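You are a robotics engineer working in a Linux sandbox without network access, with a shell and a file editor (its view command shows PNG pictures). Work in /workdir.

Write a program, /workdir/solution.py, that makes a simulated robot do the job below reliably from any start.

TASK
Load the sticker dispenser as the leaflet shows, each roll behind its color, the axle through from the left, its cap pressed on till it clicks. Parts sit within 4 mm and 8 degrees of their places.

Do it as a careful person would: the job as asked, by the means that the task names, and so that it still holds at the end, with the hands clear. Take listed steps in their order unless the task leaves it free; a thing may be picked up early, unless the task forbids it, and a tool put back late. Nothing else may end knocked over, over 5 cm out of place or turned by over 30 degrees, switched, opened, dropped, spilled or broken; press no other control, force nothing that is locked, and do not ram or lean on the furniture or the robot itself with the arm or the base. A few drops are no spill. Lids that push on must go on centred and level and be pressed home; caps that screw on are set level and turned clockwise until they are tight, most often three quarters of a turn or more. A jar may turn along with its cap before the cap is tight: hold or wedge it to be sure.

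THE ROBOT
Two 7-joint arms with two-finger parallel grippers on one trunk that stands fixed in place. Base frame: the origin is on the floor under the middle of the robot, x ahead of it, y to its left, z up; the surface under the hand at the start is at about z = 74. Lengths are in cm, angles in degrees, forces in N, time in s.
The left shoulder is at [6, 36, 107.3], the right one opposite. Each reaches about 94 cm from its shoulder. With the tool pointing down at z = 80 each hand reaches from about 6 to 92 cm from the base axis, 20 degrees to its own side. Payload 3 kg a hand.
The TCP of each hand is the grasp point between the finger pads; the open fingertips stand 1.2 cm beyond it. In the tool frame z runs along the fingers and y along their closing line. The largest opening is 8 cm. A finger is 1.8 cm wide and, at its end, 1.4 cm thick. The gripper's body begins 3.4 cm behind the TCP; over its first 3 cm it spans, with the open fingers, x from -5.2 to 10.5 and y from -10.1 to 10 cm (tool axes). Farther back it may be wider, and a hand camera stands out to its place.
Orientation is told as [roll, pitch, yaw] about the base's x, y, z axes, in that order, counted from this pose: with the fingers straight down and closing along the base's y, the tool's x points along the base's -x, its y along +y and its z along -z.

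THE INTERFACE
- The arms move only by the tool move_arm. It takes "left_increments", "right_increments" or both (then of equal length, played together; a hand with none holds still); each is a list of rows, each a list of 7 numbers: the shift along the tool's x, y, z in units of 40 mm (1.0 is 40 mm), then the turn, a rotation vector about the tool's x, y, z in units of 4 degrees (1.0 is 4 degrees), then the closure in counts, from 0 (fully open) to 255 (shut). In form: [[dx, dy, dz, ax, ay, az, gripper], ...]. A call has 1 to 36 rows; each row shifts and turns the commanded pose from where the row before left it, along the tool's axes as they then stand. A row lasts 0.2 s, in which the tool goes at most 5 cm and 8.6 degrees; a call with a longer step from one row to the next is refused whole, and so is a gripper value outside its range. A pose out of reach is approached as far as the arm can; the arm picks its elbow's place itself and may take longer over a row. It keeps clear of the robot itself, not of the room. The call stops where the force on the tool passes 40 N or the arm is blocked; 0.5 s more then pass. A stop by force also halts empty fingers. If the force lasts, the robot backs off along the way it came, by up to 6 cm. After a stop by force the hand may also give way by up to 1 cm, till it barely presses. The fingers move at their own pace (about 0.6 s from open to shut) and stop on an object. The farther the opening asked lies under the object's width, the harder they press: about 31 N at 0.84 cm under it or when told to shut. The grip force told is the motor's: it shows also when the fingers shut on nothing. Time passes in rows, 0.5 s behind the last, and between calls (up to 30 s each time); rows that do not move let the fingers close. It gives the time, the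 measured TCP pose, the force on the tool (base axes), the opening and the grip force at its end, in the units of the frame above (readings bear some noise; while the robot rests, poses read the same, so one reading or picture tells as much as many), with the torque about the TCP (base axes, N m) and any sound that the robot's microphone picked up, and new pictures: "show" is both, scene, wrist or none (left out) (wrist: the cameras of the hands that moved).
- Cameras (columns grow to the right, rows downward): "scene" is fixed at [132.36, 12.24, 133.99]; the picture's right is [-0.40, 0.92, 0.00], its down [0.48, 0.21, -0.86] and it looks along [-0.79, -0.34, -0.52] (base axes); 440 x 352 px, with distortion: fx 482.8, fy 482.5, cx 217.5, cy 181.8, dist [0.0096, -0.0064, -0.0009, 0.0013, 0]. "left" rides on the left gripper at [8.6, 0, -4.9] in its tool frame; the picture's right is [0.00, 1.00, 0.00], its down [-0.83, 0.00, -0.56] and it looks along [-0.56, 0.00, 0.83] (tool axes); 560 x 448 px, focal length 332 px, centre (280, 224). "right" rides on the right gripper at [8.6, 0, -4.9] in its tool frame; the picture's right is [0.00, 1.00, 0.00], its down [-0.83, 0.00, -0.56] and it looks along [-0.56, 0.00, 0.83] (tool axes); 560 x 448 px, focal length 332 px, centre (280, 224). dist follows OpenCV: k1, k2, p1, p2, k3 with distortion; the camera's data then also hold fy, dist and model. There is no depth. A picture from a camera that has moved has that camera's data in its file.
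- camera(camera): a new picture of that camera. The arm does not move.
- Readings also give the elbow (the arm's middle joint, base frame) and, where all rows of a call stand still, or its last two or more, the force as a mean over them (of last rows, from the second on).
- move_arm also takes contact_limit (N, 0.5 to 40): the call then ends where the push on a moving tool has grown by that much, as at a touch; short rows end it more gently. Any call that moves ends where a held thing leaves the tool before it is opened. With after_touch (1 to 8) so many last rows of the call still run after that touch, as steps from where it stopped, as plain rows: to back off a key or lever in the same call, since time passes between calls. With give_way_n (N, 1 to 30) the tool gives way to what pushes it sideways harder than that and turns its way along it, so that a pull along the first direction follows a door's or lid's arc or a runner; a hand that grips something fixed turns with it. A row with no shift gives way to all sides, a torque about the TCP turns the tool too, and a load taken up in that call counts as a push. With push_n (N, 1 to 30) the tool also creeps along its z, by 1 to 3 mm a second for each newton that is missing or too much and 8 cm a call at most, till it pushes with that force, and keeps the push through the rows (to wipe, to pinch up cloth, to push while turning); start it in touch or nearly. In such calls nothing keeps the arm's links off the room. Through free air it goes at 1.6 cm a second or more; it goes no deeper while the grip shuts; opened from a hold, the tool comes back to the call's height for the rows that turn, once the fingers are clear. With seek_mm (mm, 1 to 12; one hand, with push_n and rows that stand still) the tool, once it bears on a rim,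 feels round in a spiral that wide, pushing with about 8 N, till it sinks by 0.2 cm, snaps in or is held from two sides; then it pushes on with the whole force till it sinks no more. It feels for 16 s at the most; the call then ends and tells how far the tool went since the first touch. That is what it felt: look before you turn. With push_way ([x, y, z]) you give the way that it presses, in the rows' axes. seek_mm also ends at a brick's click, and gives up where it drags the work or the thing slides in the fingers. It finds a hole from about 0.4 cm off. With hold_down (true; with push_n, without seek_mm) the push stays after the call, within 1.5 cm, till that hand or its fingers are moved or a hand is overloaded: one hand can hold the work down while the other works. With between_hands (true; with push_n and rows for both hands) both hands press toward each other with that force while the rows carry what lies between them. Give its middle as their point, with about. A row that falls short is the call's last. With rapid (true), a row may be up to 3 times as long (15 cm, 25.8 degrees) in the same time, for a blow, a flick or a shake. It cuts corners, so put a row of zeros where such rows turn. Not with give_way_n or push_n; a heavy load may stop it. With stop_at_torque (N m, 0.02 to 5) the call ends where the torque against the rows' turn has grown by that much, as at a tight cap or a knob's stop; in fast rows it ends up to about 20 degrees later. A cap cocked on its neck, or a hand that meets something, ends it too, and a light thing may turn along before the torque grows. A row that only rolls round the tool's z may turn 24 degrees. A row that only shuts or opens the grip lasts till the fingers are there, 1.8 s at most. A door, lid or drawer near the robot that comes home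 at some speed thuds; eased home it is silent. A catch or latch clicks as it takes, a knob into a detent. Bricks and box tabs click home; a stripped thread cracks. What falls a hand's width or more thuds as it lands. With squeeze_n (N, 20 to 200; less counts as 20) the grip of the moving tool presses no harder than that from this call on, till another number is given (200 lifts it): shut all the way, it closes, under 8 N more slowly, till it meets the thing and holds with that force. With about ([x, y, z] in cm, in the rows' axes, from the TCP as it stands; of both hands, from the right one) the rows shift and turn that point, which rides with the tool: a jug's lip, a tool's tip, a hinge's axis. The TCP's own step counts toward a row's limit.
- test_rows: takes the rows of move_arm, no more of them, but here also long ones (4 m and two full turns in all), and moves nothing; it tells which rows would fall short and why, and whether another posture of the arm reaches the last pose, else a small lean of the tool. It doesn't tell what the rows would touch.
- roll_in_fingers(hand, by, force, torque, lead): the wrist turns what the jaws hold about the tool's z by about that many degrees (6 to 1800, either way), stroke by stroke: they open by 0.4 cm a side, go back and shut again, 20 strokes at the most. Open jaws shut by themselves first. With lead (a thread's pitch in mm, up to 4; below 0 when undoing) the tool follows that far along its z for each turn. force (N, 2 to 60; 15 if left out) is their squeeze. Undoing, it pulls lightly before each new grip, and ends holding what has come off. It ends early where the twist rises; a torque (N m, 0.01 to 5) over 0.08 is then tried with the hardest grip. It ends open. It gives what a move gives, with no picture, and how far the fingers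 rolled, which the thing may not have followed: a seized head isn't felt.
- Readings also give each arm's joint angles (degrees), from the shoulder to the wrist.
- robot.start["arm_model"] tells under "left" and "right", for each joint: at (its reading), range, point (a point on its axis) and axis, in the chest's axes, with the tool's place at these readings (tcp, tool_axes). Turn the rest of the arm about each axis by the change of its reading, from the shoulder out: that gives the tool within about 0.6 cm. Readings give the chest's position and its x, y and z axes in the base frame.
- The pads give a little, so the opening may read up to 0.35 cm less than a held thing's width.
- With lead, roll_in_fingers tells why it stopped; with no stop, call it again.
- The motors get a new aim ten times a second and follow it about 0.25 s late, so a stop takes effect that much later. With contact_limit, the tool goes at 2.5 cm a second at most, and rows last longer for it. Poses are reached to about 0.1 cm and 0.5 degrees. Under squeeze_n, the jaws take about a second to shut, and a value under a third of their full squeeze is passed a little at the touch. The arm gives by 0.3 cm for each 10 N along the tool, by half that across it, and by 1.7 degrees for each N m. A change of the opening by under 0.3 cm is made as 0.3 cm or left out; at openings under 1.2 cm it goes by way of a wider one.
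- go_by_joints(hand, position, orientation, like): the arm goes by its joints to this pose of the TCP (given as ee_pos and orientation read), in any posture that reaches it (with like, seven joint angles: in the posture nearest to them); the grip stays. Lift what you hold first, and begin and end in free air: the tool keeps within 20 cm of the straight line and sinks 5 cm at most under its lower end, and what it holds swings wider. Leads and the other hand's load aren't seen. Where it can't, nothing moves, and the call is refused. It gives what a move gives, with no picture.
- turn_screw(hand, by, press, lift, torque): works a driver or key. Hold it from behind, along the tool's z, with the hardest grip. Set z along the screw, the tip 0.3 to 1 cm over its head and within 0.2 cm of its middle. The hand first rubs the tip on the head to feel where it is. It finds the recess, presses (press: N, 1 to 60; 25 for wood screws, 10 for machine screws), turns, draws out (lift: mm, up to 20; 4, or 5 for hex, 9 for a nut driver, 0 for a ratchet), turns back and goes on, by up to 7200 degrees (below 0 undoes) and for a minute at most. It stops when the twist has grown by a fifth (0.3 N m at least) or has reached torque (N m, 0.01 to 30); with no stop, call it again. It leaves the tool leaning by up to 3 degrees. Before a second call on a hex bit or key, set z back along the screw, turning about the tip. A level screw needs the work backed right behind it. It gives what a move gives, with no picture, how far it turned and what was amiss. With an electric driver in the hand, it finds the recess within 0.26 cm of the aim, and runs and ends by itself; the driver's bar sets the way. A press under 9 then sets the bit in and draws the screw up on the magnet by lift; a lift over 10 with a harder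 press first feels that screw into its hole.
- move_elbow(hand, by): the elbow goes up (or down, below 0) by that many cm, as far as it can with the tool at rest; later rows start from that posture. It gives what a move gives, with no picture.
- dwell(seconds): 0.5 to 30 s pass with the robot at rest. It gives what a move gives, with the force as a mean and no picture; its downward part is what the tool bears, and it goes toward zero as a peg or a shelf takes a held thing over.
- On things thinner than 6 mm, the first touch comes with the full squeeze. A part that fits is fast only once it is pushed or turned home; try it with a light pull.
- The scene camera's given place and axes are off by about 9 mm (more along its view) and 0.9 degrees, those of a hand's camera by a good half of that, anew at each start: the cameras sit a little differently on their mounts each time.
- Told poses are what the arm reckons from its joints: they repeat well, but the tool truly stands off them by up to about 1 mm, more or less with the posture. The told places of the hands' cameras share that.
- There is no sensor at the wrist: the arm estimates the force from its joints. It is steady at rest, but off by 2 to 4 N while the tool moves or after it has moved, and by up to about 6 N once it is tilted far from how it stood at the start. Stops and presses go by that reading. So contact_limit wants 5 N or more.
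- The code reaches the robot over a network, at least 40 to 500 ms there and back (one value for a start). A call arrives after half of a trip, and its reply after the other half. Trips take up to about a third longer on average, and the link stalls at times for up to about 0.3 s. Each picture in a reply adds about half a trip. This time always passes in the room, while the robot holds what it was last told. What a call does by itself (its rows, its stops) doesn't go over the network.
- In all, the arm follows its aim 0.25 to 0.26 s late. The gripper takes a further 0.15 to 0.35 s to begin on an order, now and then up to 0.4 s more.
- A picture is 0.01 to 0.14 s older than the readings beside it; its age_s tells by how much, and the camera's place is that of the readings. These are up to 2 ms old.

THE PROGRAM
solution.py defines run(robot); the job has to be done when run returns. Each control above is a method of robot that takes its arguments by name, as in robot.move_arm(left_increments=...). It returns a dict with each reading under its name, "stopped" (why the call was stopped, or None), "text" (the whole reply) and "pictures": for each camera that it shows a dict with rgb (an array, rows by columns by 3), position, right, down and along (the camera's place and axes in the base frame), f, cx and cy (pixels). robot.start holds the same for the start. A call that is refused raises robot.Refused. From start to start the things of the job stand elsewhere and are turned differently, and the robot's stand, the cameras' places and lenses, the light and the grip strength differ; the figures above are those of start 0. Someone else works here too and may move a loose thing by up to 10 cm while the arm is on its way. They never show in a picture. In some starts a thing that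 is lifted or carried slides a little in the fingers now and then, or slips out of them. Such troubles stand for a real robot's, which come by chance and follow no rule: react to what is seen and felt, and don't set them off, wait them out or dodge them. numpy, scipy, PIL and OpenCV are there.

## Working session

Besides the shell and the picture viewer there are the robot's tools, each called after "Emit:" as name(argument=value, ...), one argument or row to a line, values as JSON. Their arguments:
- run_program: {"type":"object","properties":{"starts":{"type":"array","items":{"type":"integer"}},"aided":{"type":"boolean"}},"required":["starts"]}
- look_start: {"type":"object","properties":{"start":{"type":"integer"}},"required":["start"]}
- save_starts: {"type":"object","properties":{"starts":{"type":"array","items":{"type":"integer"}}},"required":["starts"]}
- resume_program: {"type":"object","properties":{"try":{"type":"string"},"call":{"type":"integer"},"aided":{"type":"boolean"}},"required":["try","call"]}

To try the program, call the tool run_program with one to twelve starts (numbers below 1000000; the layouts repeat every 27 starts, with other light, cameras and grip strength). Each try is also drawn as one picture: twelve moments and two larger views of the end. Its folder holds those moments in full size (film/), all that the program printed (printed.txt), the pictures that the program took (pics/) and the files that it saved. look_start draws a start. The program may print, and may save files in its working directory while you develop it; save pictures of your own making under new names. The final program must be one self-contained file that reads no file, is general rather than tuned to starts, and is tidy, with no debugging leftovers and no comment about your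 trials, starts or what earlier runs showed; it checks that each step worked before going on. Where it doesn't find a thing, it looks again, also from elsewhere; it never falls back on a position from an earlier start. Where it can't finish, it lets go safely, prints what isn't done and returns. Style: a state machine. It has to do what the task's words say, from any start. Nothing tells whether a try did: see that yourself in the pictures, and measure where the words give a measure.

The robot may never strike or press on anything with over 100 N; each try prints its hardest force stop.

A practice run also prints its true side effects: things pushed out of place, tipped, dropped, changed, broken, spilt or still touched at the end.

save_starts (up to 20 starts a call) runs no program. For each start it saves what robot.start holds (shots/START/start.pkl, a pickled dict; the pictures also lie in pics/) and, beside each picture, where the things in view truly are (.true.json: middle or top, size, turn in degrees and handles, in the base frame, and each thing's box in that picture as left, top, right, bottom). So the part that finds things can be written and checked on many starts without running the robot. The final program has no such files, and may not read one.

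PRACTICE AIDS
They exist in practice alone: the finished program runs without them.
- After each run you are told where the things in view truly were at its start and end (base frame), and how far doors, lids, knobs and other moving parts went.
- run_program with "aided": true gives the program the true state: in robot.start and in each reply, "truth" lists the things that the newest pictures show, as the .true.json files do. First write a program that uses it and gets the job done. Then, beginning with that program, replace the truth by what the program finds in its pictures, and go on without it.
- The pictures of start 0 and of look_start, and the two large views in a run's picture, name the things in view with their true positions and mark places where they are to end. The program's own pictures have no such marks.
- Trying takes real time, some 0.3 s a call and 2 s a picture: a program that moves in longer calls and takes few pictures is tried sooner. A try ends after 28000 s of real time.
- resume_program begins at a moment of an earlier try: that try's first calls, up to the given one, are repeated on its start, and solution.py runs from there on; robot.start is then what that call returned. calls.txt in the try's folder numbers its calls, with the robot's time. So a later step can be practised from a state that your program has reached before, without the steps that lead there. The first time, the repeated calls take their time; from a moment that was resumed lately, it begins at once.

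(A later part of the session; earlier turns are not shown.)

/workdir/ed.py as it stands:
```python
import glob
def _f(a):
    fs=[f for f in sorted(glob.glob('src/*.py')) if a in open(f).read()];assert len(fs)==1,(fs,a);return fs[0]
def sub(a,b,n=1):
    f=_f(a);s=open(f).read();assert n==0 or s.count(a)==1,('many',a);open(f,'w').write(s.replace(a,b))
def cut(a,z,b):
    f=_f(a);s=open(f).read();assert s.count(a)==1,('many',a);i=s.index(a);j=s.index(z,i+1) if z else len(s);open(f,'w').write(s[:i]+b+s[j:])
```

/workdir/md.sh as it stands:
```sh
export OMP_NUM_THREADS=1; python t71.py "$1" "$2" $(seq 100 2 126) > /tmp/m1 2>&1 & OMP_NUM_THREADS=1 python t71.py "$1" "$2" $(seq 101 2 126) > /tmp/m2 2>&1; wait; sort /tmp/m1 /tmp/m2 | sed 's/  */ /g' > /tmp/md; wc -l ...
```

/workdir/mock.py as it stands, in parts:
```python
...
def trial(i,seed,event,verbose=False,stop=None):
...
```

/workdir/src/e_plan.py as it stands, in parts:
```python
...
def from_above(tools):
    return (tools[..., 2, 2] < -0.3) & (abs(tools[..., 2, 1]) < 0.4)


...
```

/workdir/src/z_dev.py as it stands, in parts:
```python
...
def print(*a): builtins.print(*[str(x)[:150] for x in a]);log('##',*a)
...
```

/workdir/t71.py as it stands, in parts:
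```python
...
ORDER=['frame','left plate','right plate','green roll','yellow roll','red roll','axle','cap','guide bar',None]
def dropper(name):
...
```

```bash
cd /workdir && cat > q3.py <<'E'
from t71 import *
R=trial(102,1+100*ORDER.index('axle'),dropper('axle'),None,'cap')
builtins.print(R.out[-1])
E
python q3.py; cat src/d_bench.py
```

```text
CRASH                   ~^^
  File "src/g_job.py", line 194, in plan
    self.choice, self.setbacks = planner.turning(part), self.setbacks + 1
                                 ~~~~~~~~~~~~~~~^^^^^^
  File "src/e_plan.py", line 288, in turning
    return placing and self.laying_down(part, placing, sequels)
                       ~~~~~~~~~~~~~~~~^^^^^^^^^^^^^^^^^^^^^^^^
  File "src/e_plan.py", line 253, in laying_down
    picks = picks[from_above(picks) & (abs(picks[:, 2, 1]) < 0.14)]
                                           ~~~~~^^^^^^^^^
IndexError: index 2 is out of bounds for axis 1 with size 2



# How far a fit may shift and turn a thing.
ON_TABLE = (1, 1, 0.002, 0.005, 0.005, 10)
UPRIGHT = (1, 1, 0.5, 0.15, 0.15, 10)
ANYHOW = (1, 1, 1, 10, 10, 10)
IN_PLACE = (0.2, 0.2, 0.15, 1, 1, 1)
IN_FINGERS = (0.5, 0.04, 0.5, 0.4, 8, 0.4)
# The marks by which a thing counts as seen: where it should be, where it may be, and anywhere.
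FOUND, SURE, BEYOND_DOUBT = 0.17, 0.25, 0.39
# The table's given height, and by how much pictures may deceive about it: rounded edges make things look lower.
LEVEL, LEVEL_DOUBT = 74.0, (-0.3, 0.1)
TRUNK = (block((-40, 18), span(50), (0, 76)) + block((-40, 5), span(10), (0, 150))
         + Solids(shift(6, span(36), 60) @ ALONG_Z, [(55, 8, 8)] * 2, [True] * 2))
UNDER = (-LEVEL - 1, 0.6)
LEAFLET_GROUND = block(span(22), (0, 20), UNDER)
HALF_TURN = turn(Z, [0, 180])
SPINS = turn(X, np.arange(0, 360, 15))

# A tool pose in a part's axes, the width that the fingers find there, the opening with which they come,
# and the offsets from that pose which they make good as they close.
Grasp = collections.namedtuple("Grasp", "pose width opening cost offsets", defaults=[0, shift([0])])
# How a part is put at a site: its seat there, the offsets from the seat by which it comes, the opening to let go.
Placing = collections.namedtuple("Placing", "grasps seat way play backing", defaults=[None])
# How the other hand takes the thrust meanwhile: ways of its tool in the dispenser's axes, and its opening.
Backing = collections.namedtuple("Backing", "ways opening")


def pointing(x, y, z, yaw=0, tilt=0):
    """A tool pose. At yaw 0 its camera is on the -x side; tilt swings the fingers toward the camera's side."""
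    return shift(x, y, z) @ turn(Z, yaw) @ turn(Y, tilt) @ FINGERS_DOWN


def fingertips(tilt):
    """How far the fingertips reach below the TCP."""
    return 1.21 * np.cos(np.radians(tilt)) + 0.9 * abs(np.sin(np.radians(tilt)))


def way(*offsets):
    return shift(*np.transpose(offsets))


class Thing(Body):
    """Something on the bench.

    rests: how it may stand on the table, first the way that it is laid out. first_look: its shape as it is lit there.
    mark: how plainly the last pictures showed it.
    """

    def __init__(self, name, shape, rests=(shift(),)):
        super().__init__(shape, None, ON_TABLE)
        self.name, self.rests, self.first_look, self.mark = name, rests, shape, 0.0


class Part(Thing):
    """A thing to be put in its place.

    likeness: the turns that leave it as it is. lookalikes: those that only move its holes. fitting: how it is put in.
    turnings: how it is laid down anew where it lies wrong for that, the last step first.
    holds: further grasps, good only for getting it out to free ground.
    doubt: the distance and angle by which a picture of it in the fingers may deceive; None if it tells nothing.
    proof: the mark by which a picture shows that it is in its place.
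    """

    def __init__(self, name, shape, rests, likeness, fitting, turnings=(), holds=(), doubt=None, lookalikes=shift(),
                 proof=0.21):
        super().__init__(name, shape, rests)
        self.likeness, self.lookalikes = likeness.reshape(-1, 4, 4), lookalikes.reshape(-1, 4, 4)
        self.fitting, self.turnings, self.holds = fitting, turnings, holds
        self.doubt, self.proof, self.seated = doubt, proof, False

    def is_at(self, poses):
        return any(within(alike, pose, 0.6, 8) for alike in self.pose @ self.likeness for pose in poses)


def backing_at(x, opening):
    """The fingertips come down outside of a point on the axle's line and move in against it."""
    tools = [pointing(0, 0, -0.3, yaw, tilt) @ shift(-0.9 if yaw else 0.9, 0, -1.15)
             for yaw, tilt in ((0, -30), (0, -15), (180, 20), (0, -2), (180, 3), (180, 40))]
    point = shift(x, AXLE_Y, AXLE_Z) @ turn(Z, 180 * (x > 0))
    return Backing(np.array([point @ way((-1.5, 0, 9), (-1.5, 0, 0), (0, 0, 0)) @ tool for tool in tools]), opening)


def laying(grasps, rest, play, lean=0, gap=0.1):
    """A part is set down on the table, leaning by so much from the rest into which it then drops."""
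    return Placing(grasps, rest, way((0, 0, 7), (0, 0, gap)) @ turn(Y, lean), play)


# Tool poses in the frame's axes that pinch one of its walls.
BY_WALL = pointing(*grid(span(WALL_X - 0.25), [AXLE_Y], [5.6], span(90), steps(40, 20)).T)


def frame_part():
    by_cradle = [Grasp(pointing(0, AXLE_Y, 2.68, yaw, tilt), 4.86, 6.4, abs(tilt) / 10)
                 for yaw in (0, 180) for tilt in (0, -10, 10)]
    by_ribs = [Grasp(pointing(0, AXLE_Y, 3.0, yaw, tilt), 5.04, 5.7, 1 + abs(tilt) / 10)
               for yaw in (-90, 90) for tilt in (0, -8, 8)]
    return Part("frame", frame_shape(), [shift()], shift(),
                Placing(by_cradle + by_ribs, shift(), way((0, 0, 11), (0, 0, 0)), 5.9))


def plate_part(name, x):
    upright = [Grasp(pointing(0, 0, 2.5, yaw, tilt), 7.0, 8, abs(tilt - 5) / 20)
               for yaw in (0, 180) for tilt in (5, -10, 20, 32)]
    flat = [Grasp(pointing(fingertips(90 - abs(tilt)) - 0.2, 0, z, yaw, tilt), 7.0, 8, cost)
            for z, yaw, tilt, cost in ((2.5, 180, -46, 0), (1.1, 0, 69, 1))]
    holds = [Grasp(turn(X, spin) @ shift(0, 0, z) @ turn(Y, tilt) @ pointing(0, 0, out), width, 8, width - 7 + z / 3)
             for spin, width in ((0, 7), (90, 7.4), (180, 7), (270, 7.4))
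             for z, tilt, out in ((0, 0, 2.5), (0, 25, 2.2), (0, 50, 1.7), (0, 70, 1.35), (0, 90, 1), (2.6, 90, 1))]
    holds += [Grasp(turn(X, spin) @ pointing(0, 0, 3.3, 90), 0.4, 2.5, 1) for spin in range(0, 360, 30)]
    rests = [shift(0, 0, 4.3), shift(0, 0, 3.7), shift(0, 0, 0.2) @ ALONG_Z]
    part = Part(name, plate_shape("grey or pale"), rests, HALF_TURN,
                Placing(upright, shift(x, AXLE_Y, 4.9), way((0, 0, 9), (0, 0, 2.3), (0, 0, 0)), 7.9),
                [laying(flat, rests[1], 8)], holds, (0.5, 6), SPINS[::6], 0.3)
    part.first_look = plate_shape("grey")
    return part


def roll_part(tint):
    on_edge = [Grasp(pointing(0, 0, 0.65, yaw), 5.55, 7.2, 0, shift(0, 0, [0, 0.25])) for yaw in (0, 180)]
    flat = [Grasp(pointing(0.75, 0, 0, 0, 65), 5.55, 7.2)]
    holds = [Grasp(turn(Y, tilt) @ pointing(0, 0, 0.7), 5.55, 6.6) for tilt in range(0, 181, 18)]
    holds += [Grasp(pointing(0, 0, 2.4, 90), 2.5, 3.6, 0.5)]
    rests = [shift(0, 0, 3.7), shift(0, 0, 2.8), shift(0, 0, 1.25) @ ALONG_Z]
    return Part(tint + " roll", roll_shape(tint), rests, HALF_TURN[:, None] @ SPINS,
                Placing(on_edge, shift(BAYS[tint], AXLE_Y, 4.35), way((0, 0, 8), (0, 0, 0.42)), 6.6),
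                [laying(flat, rests[1], 6.8, -8, 0.3)], holds, (0.6, 20))


def axle_part():
    by_head = [Grasp(pointing(-7.05, 0, 0.03, yaw, tilt), 2.15, 3.8, cost, shift(0, 0, [0, 0.35]))
               for yaw, tilt, cost in ((180, 9, 0), (180, 18, 0.3), (180, 1, 0.5), (0, 0, 1))]
    holds = [Grasp(pointing(x, 0, 0.6, yaw, tilt), 1.0, 2.8, abs(x + 2) / 8)
             for x in (-4.5, -2, 1, 4) for yaw in (0, 180) for tilt in (0, -25, 25, 50)]
    return Part("axle", axle_shape(), [shift(0, 0, 2.28), shift(0, 0, 0.8) @ turn(Y, 2.7)], SPINS,
                Placing(by_head, shift(-0.22, AXLE_Y, AXLE_Z),
                        way((0, 0, 10), (-15.5, 0, 7), (-15.5, 0, 0), (0, 0, 0)), 3.4, backing_at(WALL_X + 0.1, 3)),
                holds=holds)


def cap_part():
    lying = [Grasp(pointing(0.55, 0, 0.55, yaw, tilt), 2.15, 3.8, cost)
             for yaw, tilt, cost in ((180, -15, 0), (0, 15, 0), (180, -2, 0.3), (0, 2, 0.3))]
    holds = [Grasp(turn(Z, yaw) @ turn(Y, tilt) @ pointing(0, 0, 0.7), 2.15, 3.2, 0, turn(Z, [0, -25, 25]))
             for yaw in (0, 180) for tilt in range(-90, 91, 30)]
    holds += [Grasp(pointing(0, 0, 0.9, yaw), 2.0, 3.2, 0.3) for yaw in (-90, 90)]
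    rests = [shift(0, 0, 1) @ ALONG_Z, shift(0, 0, 1.1)]
    return Part("cap", cap_shape(), rests, SPINS,
                Placing(lying, shift(WALL_X + 1, AXLE_Y, AXLE_Z), way((2.5, 0, 7), (2.5, 0, 0), (0, 0, 0)), 3.4,
                        backing_at(-7.8, 0)),
                [laying([Grasp(end @ pointing(0.7, 0, 0, 0, 68), 2.15, 4)], rests[1] @ end, 3, -24, 0.55)
                 for end in HALF_TURN], holds, lookalikes=HALF_TURN)


def bar_part():
    """The bar comes in from the front, where it does not hide the pins from the camera.

    If it lies with its holes to the sides, it is stood on end, and from there taken by its other faces.
    """
    lying = [Grasp(turn(Z, yaw) @ pointing(x, 0, 1.25, 0, tilt), 1.35, 3.4, cost)
             for yaw in (0, 180) for x, tilt, cost in ((0, 0, 0), (4, 10, 1), (4, 22, 1.2))]
    holds = [Grasp(turn(X, spin) @ pointing(x, 0, 0.9, 0, tilt), 1.35, 3, abs(x) / 8)
             for spin in (0, 90) for x in steps(5, 2.5) for tilt in (0, -25, 25, 50)]
    rests = [shift(0, 0, 0.7), shift(0, 0, 6.6) @ ALONG_Z]
    return Part("guide bar", bar_shape(), rests, HALF_TURN[:, None] @ turn(X, [0, 180]),
                Placing(lying, shift(0, PIN_Y, 3.3), way((0, -4.5, 8), (0, 0, 2.1), (0, 0, 1.0)), 1.75),
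                [laying([Grasp(turn(X, spin) @ pointing(4.8, 0, 0.85, 180, -20), 1.35, 4)], rest, 4)
                 for spin, rest in zip((0, 90), rests)], holds, (0.35, 3), turn(X, [0, 90]), 0.33)


class Bench:
    """What is known of the table and the things on it."""

    def __init__(self):
        self.level = LEVEL
        self.frame, self.leaflet = frame_part(), Thing("leaflet", leaflet_shape())
        self.plates = [plate_part("left plate", -SLOT_X), plate_part("right plate", SLOT_X)]
        self.rolls = [roll_part(tint) for tint in BAYS]
        self.axle, self.cap, self.bar = axle_part(), cap_part(), bar_part()
        self.parts = [*self.plates, *self.rolls, self.axle, self.cap, self.bar]
        self.in_order = [self.frame, *self.parts]
        self.things = [self.frame, self.leaflet, *self.rolls, *self.plates, self.axle, self.cap, self.bar]
        self.clear()

    def clear(self):
        self.holders = self.bounds = self.margins = Solids()
        for thing in self.things:
            thing.pose = None

    def seat(self, part):
        """From now on the part belongs to the frame."""
        self.frame.shape.take_in(part.shape.solids.at(part.fitting.seat))
        part.seated, part.pose = True, None

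    def solids(self, *left_out):
        return sum((thing.shape.solids.at(thing.pose) for thing in self.things
                    if thing.pose is not None and not thing.hand and thing not in left_out), self.holders)

    def obstacles(self, *left_out):
        return self.solids(*left_out) + self.bounds + TRUNK + block(span(200), span(200), (0, self.level - 0.15))

    def on_table(self, middle, yaw):
        return shift(middle[0], middle[1], self.level) @ turn(Z, yaw)

    def ground(self, step, middle=(65, -5), reach=50):
        """Points of the table within reach of the middle."""
        spots = grid(steps(reach, step), steps(reach, step), [0]) + [middle[0], middle[1], self.level]
        return spots[self.margins.distance(spots) > 0]

    def find(self, thing, views):
        """Looks in the pictures for a thing as it is laid out. Tells whether it is there."""
        step, screens = 1.0 if thing is self.leaflet else 0.6, self.solids(thing)
        body, spots = Body(thing.first_look, None, UPRIGHT), self.ground(step)
        if self.leaflet.pose is not None:
            spots = spots[LEAFLET_GROUND.at(self.leaflet.pose).distance(spots) > 3]
        poses = resting_poses(body.shape, thing.rests[0], spots, views, screens, step)
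        thing.mark = best_of(body, ranked(body, poses, views), views, screens, tries=6)
        thing.pose = thing.home = body.pose if thing.mark >= FOUND else None
        return thing.pose is not None

    def locate(self, part, views, last, spots):
        """Gives a part the pose, the last one or any over the spots, that the pictures speak for. Returns its mark."""
        screens = self.solids(part)
        supports = screens + block(span(200), span(200), (0, self.level))
        for view in views:
            view.discount(screens + self.margins, self.level)

        def guess(poses, slack, tries, weight=1.0):
            part.slack = slack
            mark = best_of(part, poses, views, screens, tries, (8, 6, 4, 3, 2, 2, 1.5))
            core = carry(part.pose, part.shape.patches[0][1])
            free = np.median(screens.distance(core)) > 0.15 and self.margins.distance(core * [1, 1, 0]).max() > 0
            afloat = slack is ANYHOW and supports.distance(carry(part.pose, part.shape.outline)).min() > 0.8
            return mark * weight * (free and not afloat or slack is IN_PLACE), part.pose

        guesses = [guess(tumbled_poses(part, spots, views, supports), ANYHOW, 8), guess(last[None], ANYHOW, 1)]
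        guesses += [guess(ranked(part, resting_poses(part.shape, rest, spots, views, screens, 0.6), views),
                          ON_TABLE, 4, 1.1) for rest in part.rests]
        guesses += [guess(pose[None], ANYHOW, 1) for _, pose in guesses[2:]]
        if part is self.frame:
            guesses.append(guess(self.on_table(where(last), heading(last))[None], ON_TABLE, 1, 1.25))
        else:
            guesses.append(guess(self.way_in(part)[::-1], IN_PLACE, 15, 1.25))
        mark, pose = max(guesses, key=FIRST)
        self.dbg = [round(g[0], 2) for g in guesses]
        alikes = [Body(part.shape, alike, ANYHOW) for alike in pose @ part.lookalikes]
        for alike in alikes:
            fit([(view, alike, screens) for view in views], [alike], (4, 3, 2, 2, 1.5))
        self.dbg += [[round(g.support, 2) for g in alikes]]
        part.pose = self.at_rest(part, max(alikes, key=operator.attrgetter("support")).pose)
        self.is_mistaken(part, views)
        return mark

    def at_rest(self, part, pose):
        """A part's pose, set square on the table if it is nearly so."""
        for rest, alike, lookalike in itertools.product(part.rests, part.likeness, part.lookalikes):
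            rest = rest @ alike @ lookalike
            resting = self.on_table(where(pose), heading(pose @ inverse(rest))) @ rest
            if within(pose, resting, 0.3, 2.5):
                return resting
        return pose

    def is_mistaken(self, part, views):
        """Whether a part has its bores on other sides than was thought; if so, that is put right."""
        poses = part.pose @ part.lookalikes
        best = np.argmax([bores_shown(part.shape, pose, views, self.solids(part)) for pose in poses])
        part.pose = poses[best]
        return best > 0

    def refit(self, thing, poses, view, slack, reaches=(7, 5, 3, 2, 2, 2)):
        """Gives a thing the best of some poses, if the picture shows it at one of them. Tells whether it does."""
        held, screens, before, thing.slack = view.hand.load, self.solids(thing), thing.pose, slack
        if held not in (None, thing):
            screens += held.shape.solids.at(held.placed(view))
        thing.mark = best_of(thing, ranked(thing, poses, [view]), [view], screens, 2, reaches)
        if thing.mark < FOUND:
            thing.pose = before
        return thing.mark >= FOUND

    def track(self, thing, view):
        """Finds a thing anew near where it was. Tells whether it is there."""
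        tries = grid(steps(0.75, 0.25), steps(0.75, 0.25), steps(6, 2) * max(1, 4 / thing.shape.radius))
        poses = shift(*(where(thing.pose) + tries * [1, 1, 0]).T) @ turn(Z, tries[:, 2]) @ attitude(thing.pose)
        return self.refit(thing, poses, view, ON_TABLE)

    def regauge(self, part, view):
        """Gives a held part a new pose if it plainly lies otherwise in the fingers than was thought.

        A part that is held by its end reaches out of the picture, which then tells too little.
        """
        if not part.doubt or np.linalg.norm(where(part.pose)) > 3.5:
            return
        tries, before, part.slack = grid(steps(1.2, 0.12), steps(1.2, 0.12), steps(18, 2)), part.pose, IN_FINGERS
        poses = shift(tries[:, 0], 0, tries[:, 1]) @ turn(Y, tries[:, 2]) @ before
        poses = poses[np.argsort(-edge_marks(part, poses, [view], 3))]
        fits = [(best_of(part, guesses, [view], Solids(), 3, (12, 8, 6, 4, 3, 3)) - handicap, part.pose)
                for guesses, handicap in ((before[None], 0), (poses, 0.05))]
        part.mark, part.pose = max(fits, key=FIRST)
        if part.mark < SURE or within(part.pose, before, *part.doubt):
            part.pose = before

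    def sits(self, part, view):
        """Whether the picture shows a part in its place, rather than caught on its way there."""
        *short, seat = self.way_in(part)
        short = np.array([pose for pose in short if not within(pose, seat, 0.7, 1)])
        askew = shift(steps(0.6, 0.2))[:, None] @ turn(Y, steps(8 * (part is self.bar), 4))
        verdicts = []
        for poses, handicap in ((short[:, None, None] @ askew, 0.03), (seat @ shift(steps(0.4, 0.2)), 0)):
            self.refit(part, poses.reshape(-1, 4, 4), view, IN_PLACE)
            verdicts.append((part.mark - handicap, part.mark >= part.proof and part.is_at([seat])))
        return max(verdicts)[1]

    def way_in(self, part):
        """The poses through which a part passes on the last stretch to its place."""
        return self.frame.pose @ between(part.fitting.way[-2], shift(), 40) @ part.fitting.seat

    def swap_plates(self):
        """The plates are alike, so either may go in first."""
        for plate, pose in zip(self.plates, [plate.pose for plate in self.plates[::-1]]):
            plate.pose = plate.home = pose

    def in_rows(self):
        """Whether the plates, and the rolls, stand side by side as their holders keep them."""
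        pairs = [*itertools.permutations(self.plates), *itertools.permutations(self.rolls, 2)]
        return all((abs(where(inverse(a.pose) @ b.pose)) < (14, 2, 1)).all() for a, b in pairs)

    def lay_out(self, views):
        """Works out the stand and the tray from the parts in them, and how far the job's share of the bench goes."""
        if where(self.plates[0].pose)[0] > where(self.plates[1].pose)[0]:
            self.swap_plates()
        stand, tray = (np.mean([where(part.pose) for part in parts], 0) for parts in (self.plates, self.rolls))
        yaw = heading(self.plates[0].pose)
        row = self.on_table(stand, yaw + 180 * round((heading(self.leaflet.pose) - yaw) / 180))
        self.holders = (block(span(3.5), span(3.5), (0, 0.5)) + block(span(3), span(2.7), (0, 1.9))).at(row)
        for side in self.on_table(tray, yaw) @ HALF_TURN:
            self.holders += block(span(9), (0, 3.1), (-2, 0)).at(side @ shift(0, 0, 0.47) @ turn(X, 30))
        (tray_x, _, _), (_, back, _) = carry(inverse(row), np.array([tray, where(self.leaflet.pose)]))
        onward = -np.sign(tray_x)
        wall = block(span(150), (back + 20, back + 60), (-80, 150))
        self.bounds = (wall + block((21 * onward, 90 * onward), span(60), (-1, 30))).at(row)
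        edge = Body(table_edge_shape(), None, UPRIGHT)
        best_of(edge, ranked(edge, row @ shift(tray_x / 2, np.arange(-45, -6, 0.2)), views), views, self.solids())
        front = where(inverse(row) @ edge.pose)[1]
        self.margins = (block(span(150), (front - 90, front), UNDER) + block(span(150), (back + 4, back + 90), UNDER)
                        + block((tray_x - 11 * onward, tray_x - 90 * onward), span(90), UNDER)
                        + block((21 * onward, 150 * onward), span(90), UNDER)).at(row)
        self.margins += LEAFLET_GROUND.at(self.leaflet.pose)

    def add_cradle(self):
        cradle = block(span(5.5), span(1.5), (0, 0.5)) + block(span(4.5), span(1.0), (0, 1.7))
        self.holders += cradle.at(self.on_table(where(self.axle.pose), heading(self.axle.pose)))


def calibrate_on_fingers(hand, views):
    """Finds how a hand's camera really sits from where it sees the open fingers. Tells whether it does."""
    hand.table_colour = np.median(np.concatenate([view.colours[~view.glare][::9] for view in views]), 0)
    pads = Body(PADS, shift(), (0.5, 0.5, 0.5, 0.01, 0.01, 0.01), hand)
    offsets = grid(steps(1.5, 0.08), steps(1.5, 0.08), steps(2.7, 0.15)) @ MOUNT[:3, :3].T
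    hand.mount.pose = MOUNT
    mark = best_of(pads, ranked(pads, shift(*offsets.T), views), views, Solids(), tries=1)
    hand.mount.pose = inverse(pads.pose) @ MOUNT
    return mark >= SURE


def calibrate(bench, views, reaches):
    """Fits the cameras' mounts, the table's height and the things found so far to all the pictures at once."""
    hands = {view.hand: Body(PADS, shift(), ON_TABLE, view.hand) for view in views}
    things = [thing for thing in bench.things if thing.pose is not None and thing is not bench.leaflet]
    sightings = [(view, hands[view.hand], Solids()) for view in views]
    sightings += [(view, thing, bench.solids(thing)) for view in views for thing in things]
    for thing in things:
        thing.slack = UPRIGHT
    fit(sightings, [hand.mount for hand in hands] + things, reaches)
    level = np.median([where(thing.pose)[2] - where(thing.rests[0])[2] for thing in things])
    bench.level = level - np.clip(level - LEVEL, *LEVEL_DOUBT)
    for thing in things:
        yaw = heading(thing.pose @ inverse(thing.rests[0]))
        thing.pose = thing.home = bench.on_table(where(thing.pose), yaw) @ thing.rests[0]
    around = carry(bench.frame.pose, grid(steps(14, 1), steps(12, 1), [0]))
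    for hand in hands:
        colours = [[hand.table_colour] * 50]
        for view in views:
            pixels = view.project(around)
            bare = view.shows(pixels) & ~bench.solids().hide(around, where(view.camera)) & (view.hand is hand)
            colours.append(view.read(view.colours, pixels[bare & ~view.read(view.glare, pixels)]))
        hand.table_colour = np.median(np.concatenate(colours), 0)
```

```bash
cd /workdir && cat src/a_geom.py src/f_hand.py
```

```text
"""Loads the sticker dispenser in the leaflet's order: spacer plates, rolls, axle, cap, guide bar.

The things are found by fitting their shapes to the pictures of the hands' cameras (Shape, View, Bench). The frame
is first set where both arms can work on it, for one hand takes the thrust while the other threads the axle and
presses on the cap (Planner, Hand). Job, at the end of this file, is the state machine.
"""

import collections
import contextlib
import dataclasses
import enum
import functools
import itertools
import operator

import cv2
import numpy as np
from scipy.spatial.transform import Rotation

# Lengths are in cm, angles in degrees. A pose is a 4 x 4 matrix; most helpers take stacks of them.

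X, Y, Z = AXES = np.eye(3)
FIRST = operator.itemgetter(0)


def unit(v):
    return v / (np.linalg.norm(v, axis=-1, keepdims=True) + 1e-12)


def grid(*ranges):
    return np.stack(np.meshgrid(*ranges, indexing="ij"), -1).reshape(-1, len(ranges))


def steps(reach, step):
    return np.arange(-round(reach / step), round(reach / step) + 1) * step


def shift(x=0.0, y=0.0, z=0.0):
    offset = np.stack(np.broadcast_arrays(x, y, z), -1)
    pose = np.tile(np.eye(4), offset.shape[:-1] + (1, 1))
    pose[..., :3, 3] = offset
    return pose


def turn(axis, angle):
    angle = np.radians(np.asarray(angle, float))[..., None, None]
    cross = np.zeros((4, 4))
    cross[:3, :3] = np.cross(AXES, axis)
    return np.eye(4) + np.sin(angle) * cross + (1 - np.cos(angle)) * (cross @ cross)


def twist(offset, rotvec):
    pose = shift(*np.transpose(offset))
    pose[..., :3, :3] = Rotation.from_rotvec(rotvec).as_matrix()
    return pose


def raised(pose, height):
    return shift(0, 0, height) @ pose


def attitude(pose):
    return shift(*-where(pose)) @ pose


def inverse(pose):
    return np.linalg.inv(pose)


def carry(pose, points):
    return np.insert(points, 3, 1, -1) @ np.swapaxes(pose[..., :3, :], -1, -2).copy()


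def coordinates(pose, points):
    """Like carry for a single pose, but with x, y and z as three arrays."""
    return (pose[:3, :3] @ points.reshape(-1, 3).T + pose[:3, 3:]).reshape((3,) + points.shape[:-1])


def where(pose):
    return pose[..., :3, 3]


def rotvec(pose):
    return Rotation.from_matrix(pose[..., :3, :3]).as_rotvec()


def heading(pose):
    return np.degrees(np.arctan2(pose[..., 1, 0], pose[..., 0, 0]))


def apart(a, b):
    """Distance and angle between two poses."""
    return np.linalg.norm(where(a) - where(b)), np.degrees(np.linalg.norm(rotvec(inverse(a) @ b)))


def within(a, b, distance, angle):
    return max(np.divide(apart(a, b), (distance, angle))) < 1


def between(a, b, count):
    """Poses along the straight way from a (left out) to b."""
    spin = rotvec(inverse(a) @ b)
    return np.array([shift(*(where(b) - where(a)) * t) @ a @ twist(0 * X, spin * t)
                     for t in np.arange(1, count + 1) / count])


FINGERS_DOWN = turn(Y, 180)


class Kinematics:
    """One arm's joints, from the model that the robot gives."""

    def __init__(self, start, side):
        model = start["arm_model"][side]
        self.chest = shift(*start["chest position"])
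        self.chest[:3, :3] = np.transpose(start["chest axes"])
        self.axes = unit(np.array(model["axis"]))
        self.mirror = np.sign(self.axes[0, 2])
        self.points = np.array(model["point"])
        self.at = np.array(model["at"])
        self.low, self.high = np.transpose(model["range"])
        self.tool = shift(*model["tcp"])
        self.tool[:3, :3] = Rotation.from_matrix(np.transpose(model["tool_axes"])).as_matrix()
        self.shoulder = carry(self.chest, self.points[:1])[0]

    def forward(self, joints):
        """The tool's pose, and a point on and the direction of each joint's axis."""
        link, points, axes = np.tile(self.chest, joints.shape[:-1] + (1, 1)), [], []
        for j, (axis, point) in enumerate(zip(self.axes, self.points)):
            points.append(link[..., :3, :3] @ point + where(link))
            axes.append(link[..., :3, :3] @ axis)
            step = turn(axis, joints[..., j] - self.at[j])
            step[..., :3, 3] = point - step[..., :3, :3] @ point
            link = link @ step
        return link @ self.tool, np.stack(points, -2), np.stack(axes, -2)

    def step(self, joints, goal, free=np.ones(7)):
        """The least change of the free joints that brings the tool toward goal, and the miss before it."""
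        tool, points, axes = self.forward(joints)
        swing = 0.5 * np.cross(tool[..., :3, :3], goal[..., :3, :3], axis=-2).sum(-1)
        miss = np.concatenate([(where(goal) - where(tool)) / 30, swing], -1)
        slope = np.concatenate([np.cross(axes, where(tool)[..., None, :] - points) / 30, axes], -1) * free[:, None]
        normal = np.swapaxes(slope, -1, -2) @ slope + 1e-4 * np.eye(6)
        change = np.degrees(slope @ np.linalg.solve(normal, miss[..., None]))[..., 0]
        change /= np.maximum(1, abs(change).max(-1, keepdims=True) / 25)
        return joints + change, 30 * np.linalg.norm(miss, axis=-1)

    def solve(self, goals):
        """Joints that reach the goals with the elbow straight above the arm; NaN where there are none."""
        reach = where(goals) - 20 * goals[..., :3, 2] - self.shoulder
        stretch = np.clip((np.linalg.norm(reach, axis=-1) - 40) / 40, 0, 1)
        joints = np.array([0, 0, 0, 140, 0, 45, -45]) + stretch[..., None] * [0, 50, 0, -70, 0, 10, 0]
        joints[..., 0] = np.degrees(np.arctan2(reach[..., 1], reach[..., 0])) * self.mirror
        tool, _, axes = self.forward(joints)
        local = inverse(tool) @ goals
        roll = np.degrees(np.arctan2(local[..., 1, 0] - local[..., 0, 1], local[..., 0, 0] + local[..., 1, 1]))
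        joints[..., 6] += roll * np.sign((axes[..., 6, :] * tool[..., :3, 2]).sum(-1))
        for _ in range(12):
            joints, miss = self.step(joints, goals, np.arange(7) != 2)
        middle = (self.low[6] + self.high[6]) / 2
        joints[..., 6] = (joints[..., 6] - middle + 180) % 360 - 180 + middle
        return np.where(miss[..., None] < 0.05, joints, np.nan)


TOUCH = 12


class Setback(Exception):
    """A step that did not work out."""


class OutOfReach(Setback):
    """A move that the arm could not follow to its end."""


class Hand:
    """One arm with its gripper and camera.

    pose is where the tool is read to be, aim where it was last sent, trail the way by which it came from free air.
    """

    def __init__(self, robot, side, park):
        self.robot, self.side, self.park = robot, side, park
        self.kinematics = Kinematics(robot.start, side)
        self.mount = Body(None, MOUNT, [0.5] * 6, self)
        self.table_colour = self.load = None
        self.sounds = []
        self.note(robot.start)
        self.aim, self.opening, self.trail = self.pose, 8, []

    def note(self, reply):
        spin = Rotation.from_euler("xyz", reply[self.side + "_orientation"], degrees=True).as_rotvec()
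        self.pose = twist(reply[self.side + "_ee_pos"], spin) @ FINGERS_DOWN
        self.joints = np.array(reply[self.side + "_joint angles"])
        self.gap = reply[self.side + "_finger_gap"]
        self.force = np.array(reply[self.side + "_wrist_force"])
        self.sounds += [reply["heard"]] if reply.get("heard") else []

    def look(self):
        return View(self, self.robot.camera(camera=self.side)["pictures"][self.side], self.gap)

    def rows(self, goal, count):
        poses = np.r_[[self.aim], between(self.aim, goal, count)]
        closure = round(255 * (1 - self.opening / 8))
        return [[*(where(step) / 4).tolist(), *(np.degrees(rotvec(step)) / 4).tolist(), closure]
                for step in inverse(poses[:-1]) @ poses[1:]]

    def slide(self, goal, stride=2.5, **limits):
        """Moves the tool straight to the goal."""
        distance, angle = apart(self.aim, goal)
        move(self.robot, {self: goal}, int(np.clip(np.ceil(max(distance / stride, angle / 5)), 1, 36)), **limits)

    def feel(self, goal, stride=0.5):
        """Moves the tool slowly toward the goal till it touches something. Returns how far it is short."""
        self.slide(goal, stride, contact_limit=TOUCH)
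        return apart(self.pose, goal)[0]

    def advance(self, goal, leeway=0.4):
        """Feels its way to the goal, in among the things."""
        self.trail.append(self.aim)
        if self.feel(goal) > leeway:
            raise Setback(f"the {self.side} hand met something on its way")

    def withdraw(self):
        while self.trail:
            with contextlib.suppress(OutOfReach):
                self.slide(self.trail[-1], 1.5)
            self.trail.pop()

    def settle(self, goal):
        """Takes up what the arm lags behind its aim, unless something holds it back."""
        before = self.force
        for _ in range(3):
            distance, angle = apart(self.pose, goal)
            if distance + angle / 8 < 0.08 or np.linalg.norm(self.force - before) > TOUCH / 2:
                break
            self.aim = self.pose
            self.slide(goal)

    def grip(self, opening):
        """Opens or shuts the fingers. If a jolt of theirs stops the call, the order is given once more."""
        self.opening = opening
        try:
            self.slide(self.aim)
        except Setback:
            self.slide(self.aim)

    def swing(self, goal, joints, splits=2):
        """Goes to the goal by the joints, in shorter stages if the robot finds the way too long."""
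        angles = Rotation.from_matrix((goal @ FINGERS_DOWN)[:3, :3]).as_euler("xyz", degrees=True)
        try:
            reply = self.robot.go_by_joints(hand=self.side, position=where(goal).tolist(),
                                            orientation=angles.tolist(), like=joints.tolist())
        except self.robot.Refused:
            if not splits:
                raise
            halfway = (self.joints + joints) / 2
            self.swing(self.kinematics.forward(halfway)[0], halfway, splits - 1)
            return self.swing(goal, joints, splits - 1)
        self.note(self.robot.dwell(seconds=0.5))
        self.aim = self.pose if reply["stopped"] else goal
        if reply["stopped"]:
            raise Setback(reply["stopped"])


def move(robot, goals, count, **limits):
    """Moves one or both hands straight to their goals in so many rows. Any stop but a touch is a setback."""
    rows = {hand.side + "_increments": hand.rows(goal, count) for hand, goal in goals.items()}
    reply = robot.move_arm(**rows, **limits)
    unreached = "out of reach" in reply["text"]
    for hand, goal in goals.items():
        hand.note(reply)
        hand.aim = hand.pose if reply["stopped"] or unreached or "push_n" in limits else goal
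    if reply["stopped"] and "as was asked" not in reply["stopped"]:
        raise Setback(reply["stopped"])
    if unreached and not all(within(hand.pose, goal, 0.5, 3) for hand, goal in goals.items()):
        raise OutOfReach("a pose is out of reach")
```

```bash
cd /workdir && cat > q.py <<'E'
from ed import *
sub("picks = picks[from_above(picks) & (abs(picks[:, 2, 1]) < 0.14)]","picks = picks[from_above(picks) & (abs(picks[..., 2, 1]) < 0.14)]")
E
python q.py; time sh md.sh axle "[0,1,2]"; grep -E "FAIL|CRASH" /tmp/md | cut -c1-260 | head -12
```

```text
81
1
0
axle 110 2 FAIL 52s n2 arm14.6car drop[ 58. -30. 75.]|!DRAG: there is no way to take the axlex9
real	3m47.964s
user	6m32.103s
sys	0m4.573s
```

```bash
cd /workdir && awk '{print $6}' /tmp/md | sort | uniq -c | sort -k2.2n | tr '\n' ' '; grep -v FAIL /tmp/md | sort -k6.2nr | cut -c1-260 | head -5; time sh md.sh "cap,guide bar" "[0,1]"; grep -E "FAIL|CRASH" /tmp/md | cut -c1-260 | head -12
```

```text
     11 n3      29 n2      41 n1 axle 100 0 ok 3s n1 arm0.5thr drop[43. 10. 75.]
axle 100 1 ok 3s n1 arm0.5thr drop[ 59. -17. 75.]
axle 100 2 ok 4s n2 arm0.4thr drop[54. -2. 75.]|Taxle l0[ 63 -18]
axle 101 0 ok 4s n2 arm7.2thr drop[55. 5. 75.]|Taxle r0[ 57 -27]
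axle 101 1 ok 4s n2 arm7.2thr drop[ 63. -33. 75.]|Taxle r0[ 57 -30]
108
0
0
real	5m31.341s
user	10m21.201s
sys	0m6.499s
```

```bash
cd /workdir && time sh md.sh "left plate,right plate,green roll,red roll" "[2,3]"; grep -E "FAIL|CRASH" /tmp/md | cut -c1-260 | head -12
```

```text
216
1
0
right plate 119 3 FAIL 29s n2 arm11.7sea drop[103. -7. 74.]|!DRAG: there is no way to take the right plax9
real	6m52.436s
user	13m27.669s
sys	0m5.493s
```

```bash
cd /workdir && cat src/c_vision.py
```

```text
MOUNT = shift(8.6, 0, -4.9) @ turn(Y, -34.26) @ turn(Z, 90)
# Colours as log(red / green), log(blue / green) and log(green), counted from the table's: middle and spread.
TINTS = {"table": ((0, 0, 0), (0.03, 0.05, 0.4)), "black": ((-0.07, 0.17, -1.4), (0.08, 0.12, 0.55)),
         "blue": ((-0.21, 0.38, -0.9), (0.08, 0.12, 0.45)), "pale": ((-0.08, 0.17, 0.1), (0.06, 0.07, 0.5)),
         "metal": ((-0.07, 0.16, -0.1), (0.06, 0.09, 0.5)),
         "grey": ((-0.02, 0.08, -0.3), (0.05, 0.08, 0.25)), "green": ((-0.7, -0.45, -0.5), (0.35, 0.35, 1)),
         "red": ((0.8, 0.1, -0.9), (0.4, 0.25, 1)), "yellow": ((0.03, -1.0, 0), (0.12, 0.45, 1)),
         "dark": ((0, 0.1, -1.5), (0.3, 0.3, 0.6))}
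DIRECTIONS = 8


def pad_shape(gap):
    """The two fingers at an opening, with the edges of their dark pads that the hand's camera sees."""
    shape = Shape(0.12)
    for side in (1, -1):
        for a, b in (((0.6, 0.25, 1.027), (0.6, 0.8, 1.027)), ((0.9, 0.892, -0.55), (0.9, 0.869, 0.8)),
                     ((0.85, 0.768, -0.728), (-0.65, 0.761, -0.728)), ((-0.72, 0.25, -0.758), (-0.72, 0.7, -0.758))):
            shape.line(*((np.array([a, b]) + [0, gap / 2, 0]) * [1, side, 1]))
        shape.patch("dark", (0.7, -0.5), side * (gap / 2 + np.array([0.1, 0.6])), (-0.55, 0.75))
    return shape


def finger_blocks(gap):
    return sum((block(span(0.9), (side * gap / 2, side * (gap / 2 + 1.37)), (-0.75, 1.15))
                + block(span(1.0), (side * (gap / 2 + 0.8), side * (gap / 2 + 2.5)), (-3.6, -0.9))
                for side in (-1, 1)), Solids())


class Body:
    """A pose to be fitted: on the table, or riding with a hand's tool. It strays from home by about slack."""

    def __init__(self, shape, pose, slack, hand=None):
        self.shape, self.pose, self.home, self.slack, self.hand = shape, pose, pose, slack, hand
        self.support = 0.0

    def placed(self, view, poses=None):
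        poses = self.pose if poses is None else poses
        return view.tool @ poses if self.hand else poses

    def strayed(self):
        return np.r_[where(self.pose) - where(self.home), rotvec(self.pose @ inverse(self.home))]

    def slope(self, view, points, pull):
        """How the edge points move across their edges in the picture as this pose shifts and turns."""
        axes = view.tool[:3, :3] if self.hand else AXES
        return np.c_[pull @ axes, np.cross(points - where(self.placed(view)), pull) @ axes]

    def nudge(self, change):
        self.pose = twist(where(self.pose) + change[:3], change[3:]) @ attitude(self.pose)


class View:
    """A picture of a hand's camera."""

    def __init__(self, hand, picture, gap):
        told = shift(*picture["position"])
        told[:3, :3] = Rotation.from_matrix(np.c_[picture["right"], picture["down"], picture["along"]]).as_matrix()
        self.hand, self.tool, self.gap = hand, told @ inverse(MOUNT), gap
        self.focal, self.centre = picture["f"], np.array([picture["cx"], picture["cy"]]) - 0.5
        self.rgb = picture["rgb"].astype(np.float32) / 255
        self.size = np.array(self.rgb.shape[1::-1])
        self.whole = np.pad(np.ones(self.size[::-1] - 12, np.uint8), 6)
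        root = np.sqrt(self.rgb + 0.01)
        light = root @ np.float32([0.3, 0.55, 0.15])
        channels = np.dstack([light, 0.7 * (root[..., 0] - root[..., 1]), 0.7 * (light - root[..., 2])])
        self.image = cv2.GaussianBlur(channels, (0, 0), 0.6)
        logs = np.log(cv2.blur(self.rgb, (3, 3)) + 0.02)
        self.colours = np.dstack([logs[..., 0] - logs[..., 1], logs[..., 2] - logs[..., 1], logs[..., 1]])
        self.glare = (logs.max(-1) > 0) & (logs.min(-1) > -0.5)

    @property
    def camera(self):
        return self.hand.mount.placed(self)

    def project(self, points):
        x, y, z = coordinates(inverse(self.camera), points)
        scale = self.focal / np.maximum(z, 1e-3)
        return np.stack([x * scale + self.centre[0], y * scale + self.centre[1]], -1)

    def past_fingers(self):
        mask = self.whole.copy()
        fingers = finger_blocks(self.gap).at(self.tool)
        for corners in carry(fingers.poses, grid(*[span(1)] * 3) * (fingers.halves[:, None] + 0.05)):
            cv2.fillConvexPoly(mask, cv2.convexHull(self.project(corners).astype(np.int32)), 0)
        return mask

    def shows(self, pixels, shape=None):
        """Which pixels lie inside the picture and, unless the shape is the pads', clear of the fingers."""
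        return self.read(self.whole if shape is PADS else self.past_fingers, pixels) > 0

    def read(self, layers, pixels):
        columns, rows = (np.clip(pixels[..., k] + 0.5, 0, self.size[k] - 1).astype(int) for k in (0, 1))
        return layers[rows, columns]

    def tinted(self, tint):
        """How well each pixel goes with a colour, from 0 to 1. Where there is glare, it may look washed out."""
        if " or " in tint:
            return np.maximum(*map(self.tinted, tint.split(" or ")))
        middle, spread = np.array(TINTS[tint])
        off = cv2.transform(self.colours, np.c_[np.diag(1 / spread), -(self.hand.table_colour + middle) / spread])
        off[self.glare] -= np.clip(off[self.glare], (-0.1, 0, 0) / spread, (0, 0.15, 0) / spread)
        return np.exp(cv2.transform(off ** 2, np.full((1, 3), -0.5)))

    def lines(self):
        """For each pixel and direction, how plainly an edge across that direction runs nearby."""
        dx, dy = (cv2.Sobel(self.image, -1, *order, scale=1 / 8) for order in ((1, 0), (0, 1)))
        power = (dx ** 2 + dy ** 2).sum(-1) + 1e-9
        layers = []
        for angle in np.arange(DIRECTIONS, dtype=np.float32) * np.pi / DIRECTIONS:
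            share = ((dx * np.cos(angle) + dy * np.sin(angle)) ** 2).sum(-1) / power
            layer = cv2.blur(share ** 8 * power / (power + 0.012 ** 2), (3, 3))
            layers.append(cv2.GaussianBlur(cv2.dilate(layer, np.ones((3, 3))), (0, 0), 1.5))
        return np.dstack(layers) - 0.7 * np.mean(layers, 0)[..., None]

    def discount(self, known, level):
        """Lets the lines count for little where known solids hide the table at its level."""
        pixels = grid(*(np.arange(2, size, 4) for size in self.size[::-1]))[:, ::-1]
        rays, eye = np.insert((pixels - self.centre) / self.focal, 2, 1, 1) @ self.camera[:3, :3].T, where(self.camera)
        ground = eye + rays * (level - eye[2]) / np.minimum(rays[:, 2:], -0.1)
        bare = cv2.erode(np.float32(~known.hide(ground, eye)).reshape(self.size[::-1] // 4), np.ones((3, 3)))
        self.lines = self.lines * (0.3 + 0.7 * cv2.resize(bare, self.size))[..., None]

    def edges(self, shape, poses, screens, every=1):
        """A shape's edge points, their pixels, the directions across the edges, and which are in sight."""
        eye = where(inverse(poses) @ self.camera)
        local, tangents = shape.edges(eye, every)
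        points = carry(poses, local)
        pixels = self.project(points)
        along = self.project(carry(poses, local + 0.01 * tangents)) - pixels
        middle = points.reshape(-1, 3).mean(0)
        screens = screens.around(middle, where(self.camera), np.linalg.norm(points - middle, axis=-1).max())
        seen = self.shows(pixels, shape) & ~shape.solids.hide(local, eye) & ~screens.hide(points, where(self.camera))
        return points, pixels, unit(along[..., ::-1] * [1, -1]), seen

    def nearest_edges(self, pixels, normals, reach):
        """How far along each normal the picture has an edge, and how plain that edge is (0 to 1)."""
        ticks = np.arange(-reach - 1, reach + 1.01, 0.5)
        profile = 0
        for aside in (-1.5, -0.5, 0.5, 1.5):
            at = (pixels + aside * normals[:, ::-1] * [1, -1])[:, None] + ticks[:, None] * normals[:, None]
            profile += cv2.remap(self.image, at.astype(np.float32), None, cv2.INTER_CUBIC,
                                 borderMode=cv2.BORDER_REPLICATE) / 4
        slope, ticks = np.linalg.norm(profile[:, 2:] - profile[:, :-2], axis=2), ticks[2:-2]
        before, here, after = slope[:, :-2], slope[:, 1:-1], slope[:, 2:]
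        merit = ((here > before) & (here >= after) & (here > 0.008)) * np.sqrt(np.minimum(here, 0.1))
        merit = merit * np.exp(-0.5 * (ticks / (0.6 * reach)) ** 2)
        best = np.arange(len(merit)), merit.argmax(1)
        offsets = ticks[best[1]] + (before - after)[best] / (4 * np.minimum((before - 2 * here + after)[best], -1e-9))
        found = merit[best] > 0
        return np.where(found, offsets, 0), found * np.minimum(here[best] / 0.04, 1)


def fit(sightings, free, reaches=(6, 4, 3, 2, 2, 1.5)):
    """Moves the free bodies till the edges of each sighting (view, body, screens) lie on those in its picture."""
    for body in free:
        body.support = 0.0
    for reach in reaches:
        slopes, offsets, weights, owners = [], [], [], []
        for view, body, screens in sightings:
            points, pixels, normals, seen = view.edges(body.shape, body.placed(view), screens)
            if seen.sum() < 4:
                continue
            points, pixels, normals = points[seen], pixels[seen], normals[seen]
            offset, weight = view.nearest_edges(pixels, normals, reach)
            pull = np.stack([((view.project(points + 1e-4 * axis) - pixels) * normals).sum(1) / 1e-4
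                             for axis in AXES], 1)
            slopes.append(np.hstack([((other is body) - (other is view.hand.mount)) * other.slope(view, points, pull)
                                     for other in free]))
            offsets.append(offset)
            weights.append(weight)
            owners += [body] * len(offset)
        if not slopes:
            return
        slope, offset, weight = map(np.concatenate, (slopes, offsets, weights))
        firmness = np.concatenate([np.r_[body.slack[:3], np.radians(body.slack[3:])] for body in free]) ** -2
        strayed = np.concatenate([body.strayed() for body in free])
        miss = offset
        for _ in range(5):
            trust = weight / (1 + (miss / (0.3 * reach)) ** 2)
            change = np.linalg.solve(slope.T * trust @ slope + np.diag(firmness),
                                     slope.T @ (trust * offset) - firmness * strayed)
            miss = offset - slope @ change
        for body, part in zip(free, change.reshape(-1, 6)):
            body.nudge(part)
    for body in set(owners):
        own = np.array([owner is body for owner in owners])
        hits = np.minimum(2 * weight, 1) * np.exp(-(1.5 * miss / reach) ** 2)
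        body.support = hits[own].sum() / (own.sum() + 0.15 * len(body.shape.points))


def colour_marks(body, poses, views, screens=Solids()):
    """For each pose, how well the pictures show the body's colours where they should be."""
    marks, back = [], inverse(poses)
    eyes = [where(back @ (view.hand.mount.pose if body.hand else view.camera)) for view in views]
    for tint, spots in body.shape.patches:
        if tint == "table" and body.hand:
            continue
        total, count, points = 0.1 * len(spots), 0.3 * len(spots), carry(poses, spots)
        for view, eye in zip(views, eyes):
            placed = carry(view.tool, points) if body.hand else points
            pixels = view.project(placed)
            shown = view.shows(pixels, body.shape) & ~screens.hide(placed, where(view.camera))
            shown &= ~body.shape.cover.hide(np.broadcast_to(spots, points.shape), eye)
            total = total + (view.read(view.tinted(tint), pixels) * shown).sum(-1)
            count = count + shown.sum(-1)
        marks.append(np.log(total / count))
    return np.exp(np.mean(marks, 0))


def edge_marks(body, poses, views, blur=0):
    """For each pose, how well the pictures show the body's edges where they should be, give or take blur pixels."""
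    total, count = 0, 0
    for view in views:
        lines = cv2.GaussianBlur(view.lines, (0, 0), blur) * np.hypot(1, blur / 3) if blur else view.lines
        _, pixels, normals, seen = view.edges(body.shape, body.placed(view, poses), Solids(),
                                              1 + len(body.shape.points) // (25 if blur else 150))
        direction = np.rint(np.arctan2(normals[..., 1], normals[..., 0]) / np.pi * DIRECTIONS).astype(int)
        marks = np.take_along_axis(view.read(lines, pixels), direction[..., None] % DIRECTIONS, -1)[..., 0]
        total, count = total + (marks * seen).sum(-1), count + seen.sum(-1)
    return total / (count + 0.15 * seen.shape[-1])


def ranked(body, poses, views, blur=0):
    """The likeliest of many poses, the best first."""
    batches = np.array_split(poses, 1 + len(poses) // 5000)
    colour = np.concatenate([colour_marks(body, batch, views) for batch in batches])
    likely = np.argsort(-colour)[:800]
    return poses[likely[np.argsort(-edge_marks(body, poses[likely], views, blur) - 0.5 * colour[likely])]]


def best_of(body, poses, views, screens, tries=3, reaches=(6, 4, 3, 2, 2, 1.5)):
    """Gives the body the best of the first few unlike poses, fitted to the edges. Returns a mark from 0 to 1."""
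    results = []
    while len(poses) and len(results) < tries:
        body.pose = body.home = poses[0]
        fit([(view, body, screens) for view in views], [body], reaches)
        results.append((body.support * np.sqrt(colour_marks(body, body.pose, views, screens)), body.pose, body.home))
        spots = carry(poses, np.vstack([spots for _, spots in body.shape.patches]))
        unlike = np.linalg.norm(spots[:, :, None] - spots[0], axis=-1).min(-1).max(-1)
        poses = poses[unlike > 0.3 + body.shape.radius / 8]
    mark, body.pose, body.home = max(results, key=FIRST)
    return mark


def resting_poses(shape, rest, spots, views, screens, step):
    """Poses worth a closer look for a shape that rests on the table at one of the spots."""
    places = spots + where(rest)
    total, count = 0, 0.3
    for view in views:
        pixels = view.project(places)
        seen = view.shows(pixels) & ~screens.hide(places, where(view.camera))
        total = total + seen * view.read(cv2.dilate(view.tinted(shape.patches[0][0]), np.ones((7, 7))), pixels)
        count = count + seen
    marks = total / count * (screens.distance(places) > 0.8)
    likely = np.argsort(-marks)[:np.clip((marks > 0.6 * marks.max()).sum(), 1, 1500)]
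    count = int(2 * np.pi * shape.radius / step)
    return (shift(*spots[likely].T)[:, None] @ turn(Z, np.arange(count) * 360 / count) @ rest).reshape(-1, 4, 4)


def tumbled_poses(body, spots, views, obstacles):
    """Poses worth a closer look for a body that leans anyhow over one of the spots: random ones, shaken to fit."""
    dice, points = np.random.default_rng(0), body.shape.outline
    points = points[::len(points) // 14]

    def marks(poses, blur):
        room = obstacles.distance(carry(poses, points)).min(-1)
        result, able = np.full(len(poses), -1.0), abs(room) < 0.6 + blur / 10
        result[able] = edge_marks(body, poses[able], views, blur) + 0.25 * colour_marks(body, poses[able], views)
        return result

    count = 60000
    poses = twist(dice.choice(spots, count) + np.outer(dice.uniform(0, 11, count), Z),
                  Rotation.from_quat(dice.normal(size=(count, 4))).as_rotvec())
    best = marks(poses, 9)
    for kept, blur in ((600, 7), (300, 5), (150, 4), (100, 3), (80, 2), (60, 1.5), (60, 1)):
        shakes = dice.normal(size=(2, kept * 30, 3)) * blur / 9 * np.tile(np.linspace(0, 1, 30), kept)[:, None] ** 0.5
        poses = np.repeat(poses[np.argsort(-best)[:kept]], 30, 0) @ twist(shakes[0], shakes[1] / body.shape.radius)
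        best = marks(poses, blur).reshape(kept, 30)
        poses, best = poses[30 * np.arange(kept) + best.argmax(1)], best.max(1)
    return poses[np.argsort(-best)]


def bores_shown(shape, pose, views, screens):
    """How plainly the pictures show a shape's dark holes; below 0 where they show that there are none."""
    total = 0
    for view, (mouth, *spots) in itertools.product(views, shape.bores):
        points, facing = carry(pose, np.vstack(spots)), -unit(where(inverse(pose @ mouth) @ view.camera))[0]
        pixels = view.project(points)
        if facing > 0.3 and (view.shows(pixels) & ~screens.hide(points, where(view.camera))).all():
            hole, face = map(np.median, np.split(view.read(view.colours, pixels)[:, 2], [len(spots[0])]))
            total += face - hole - 0.3
    return total


PADS = pad_shape(8)
```

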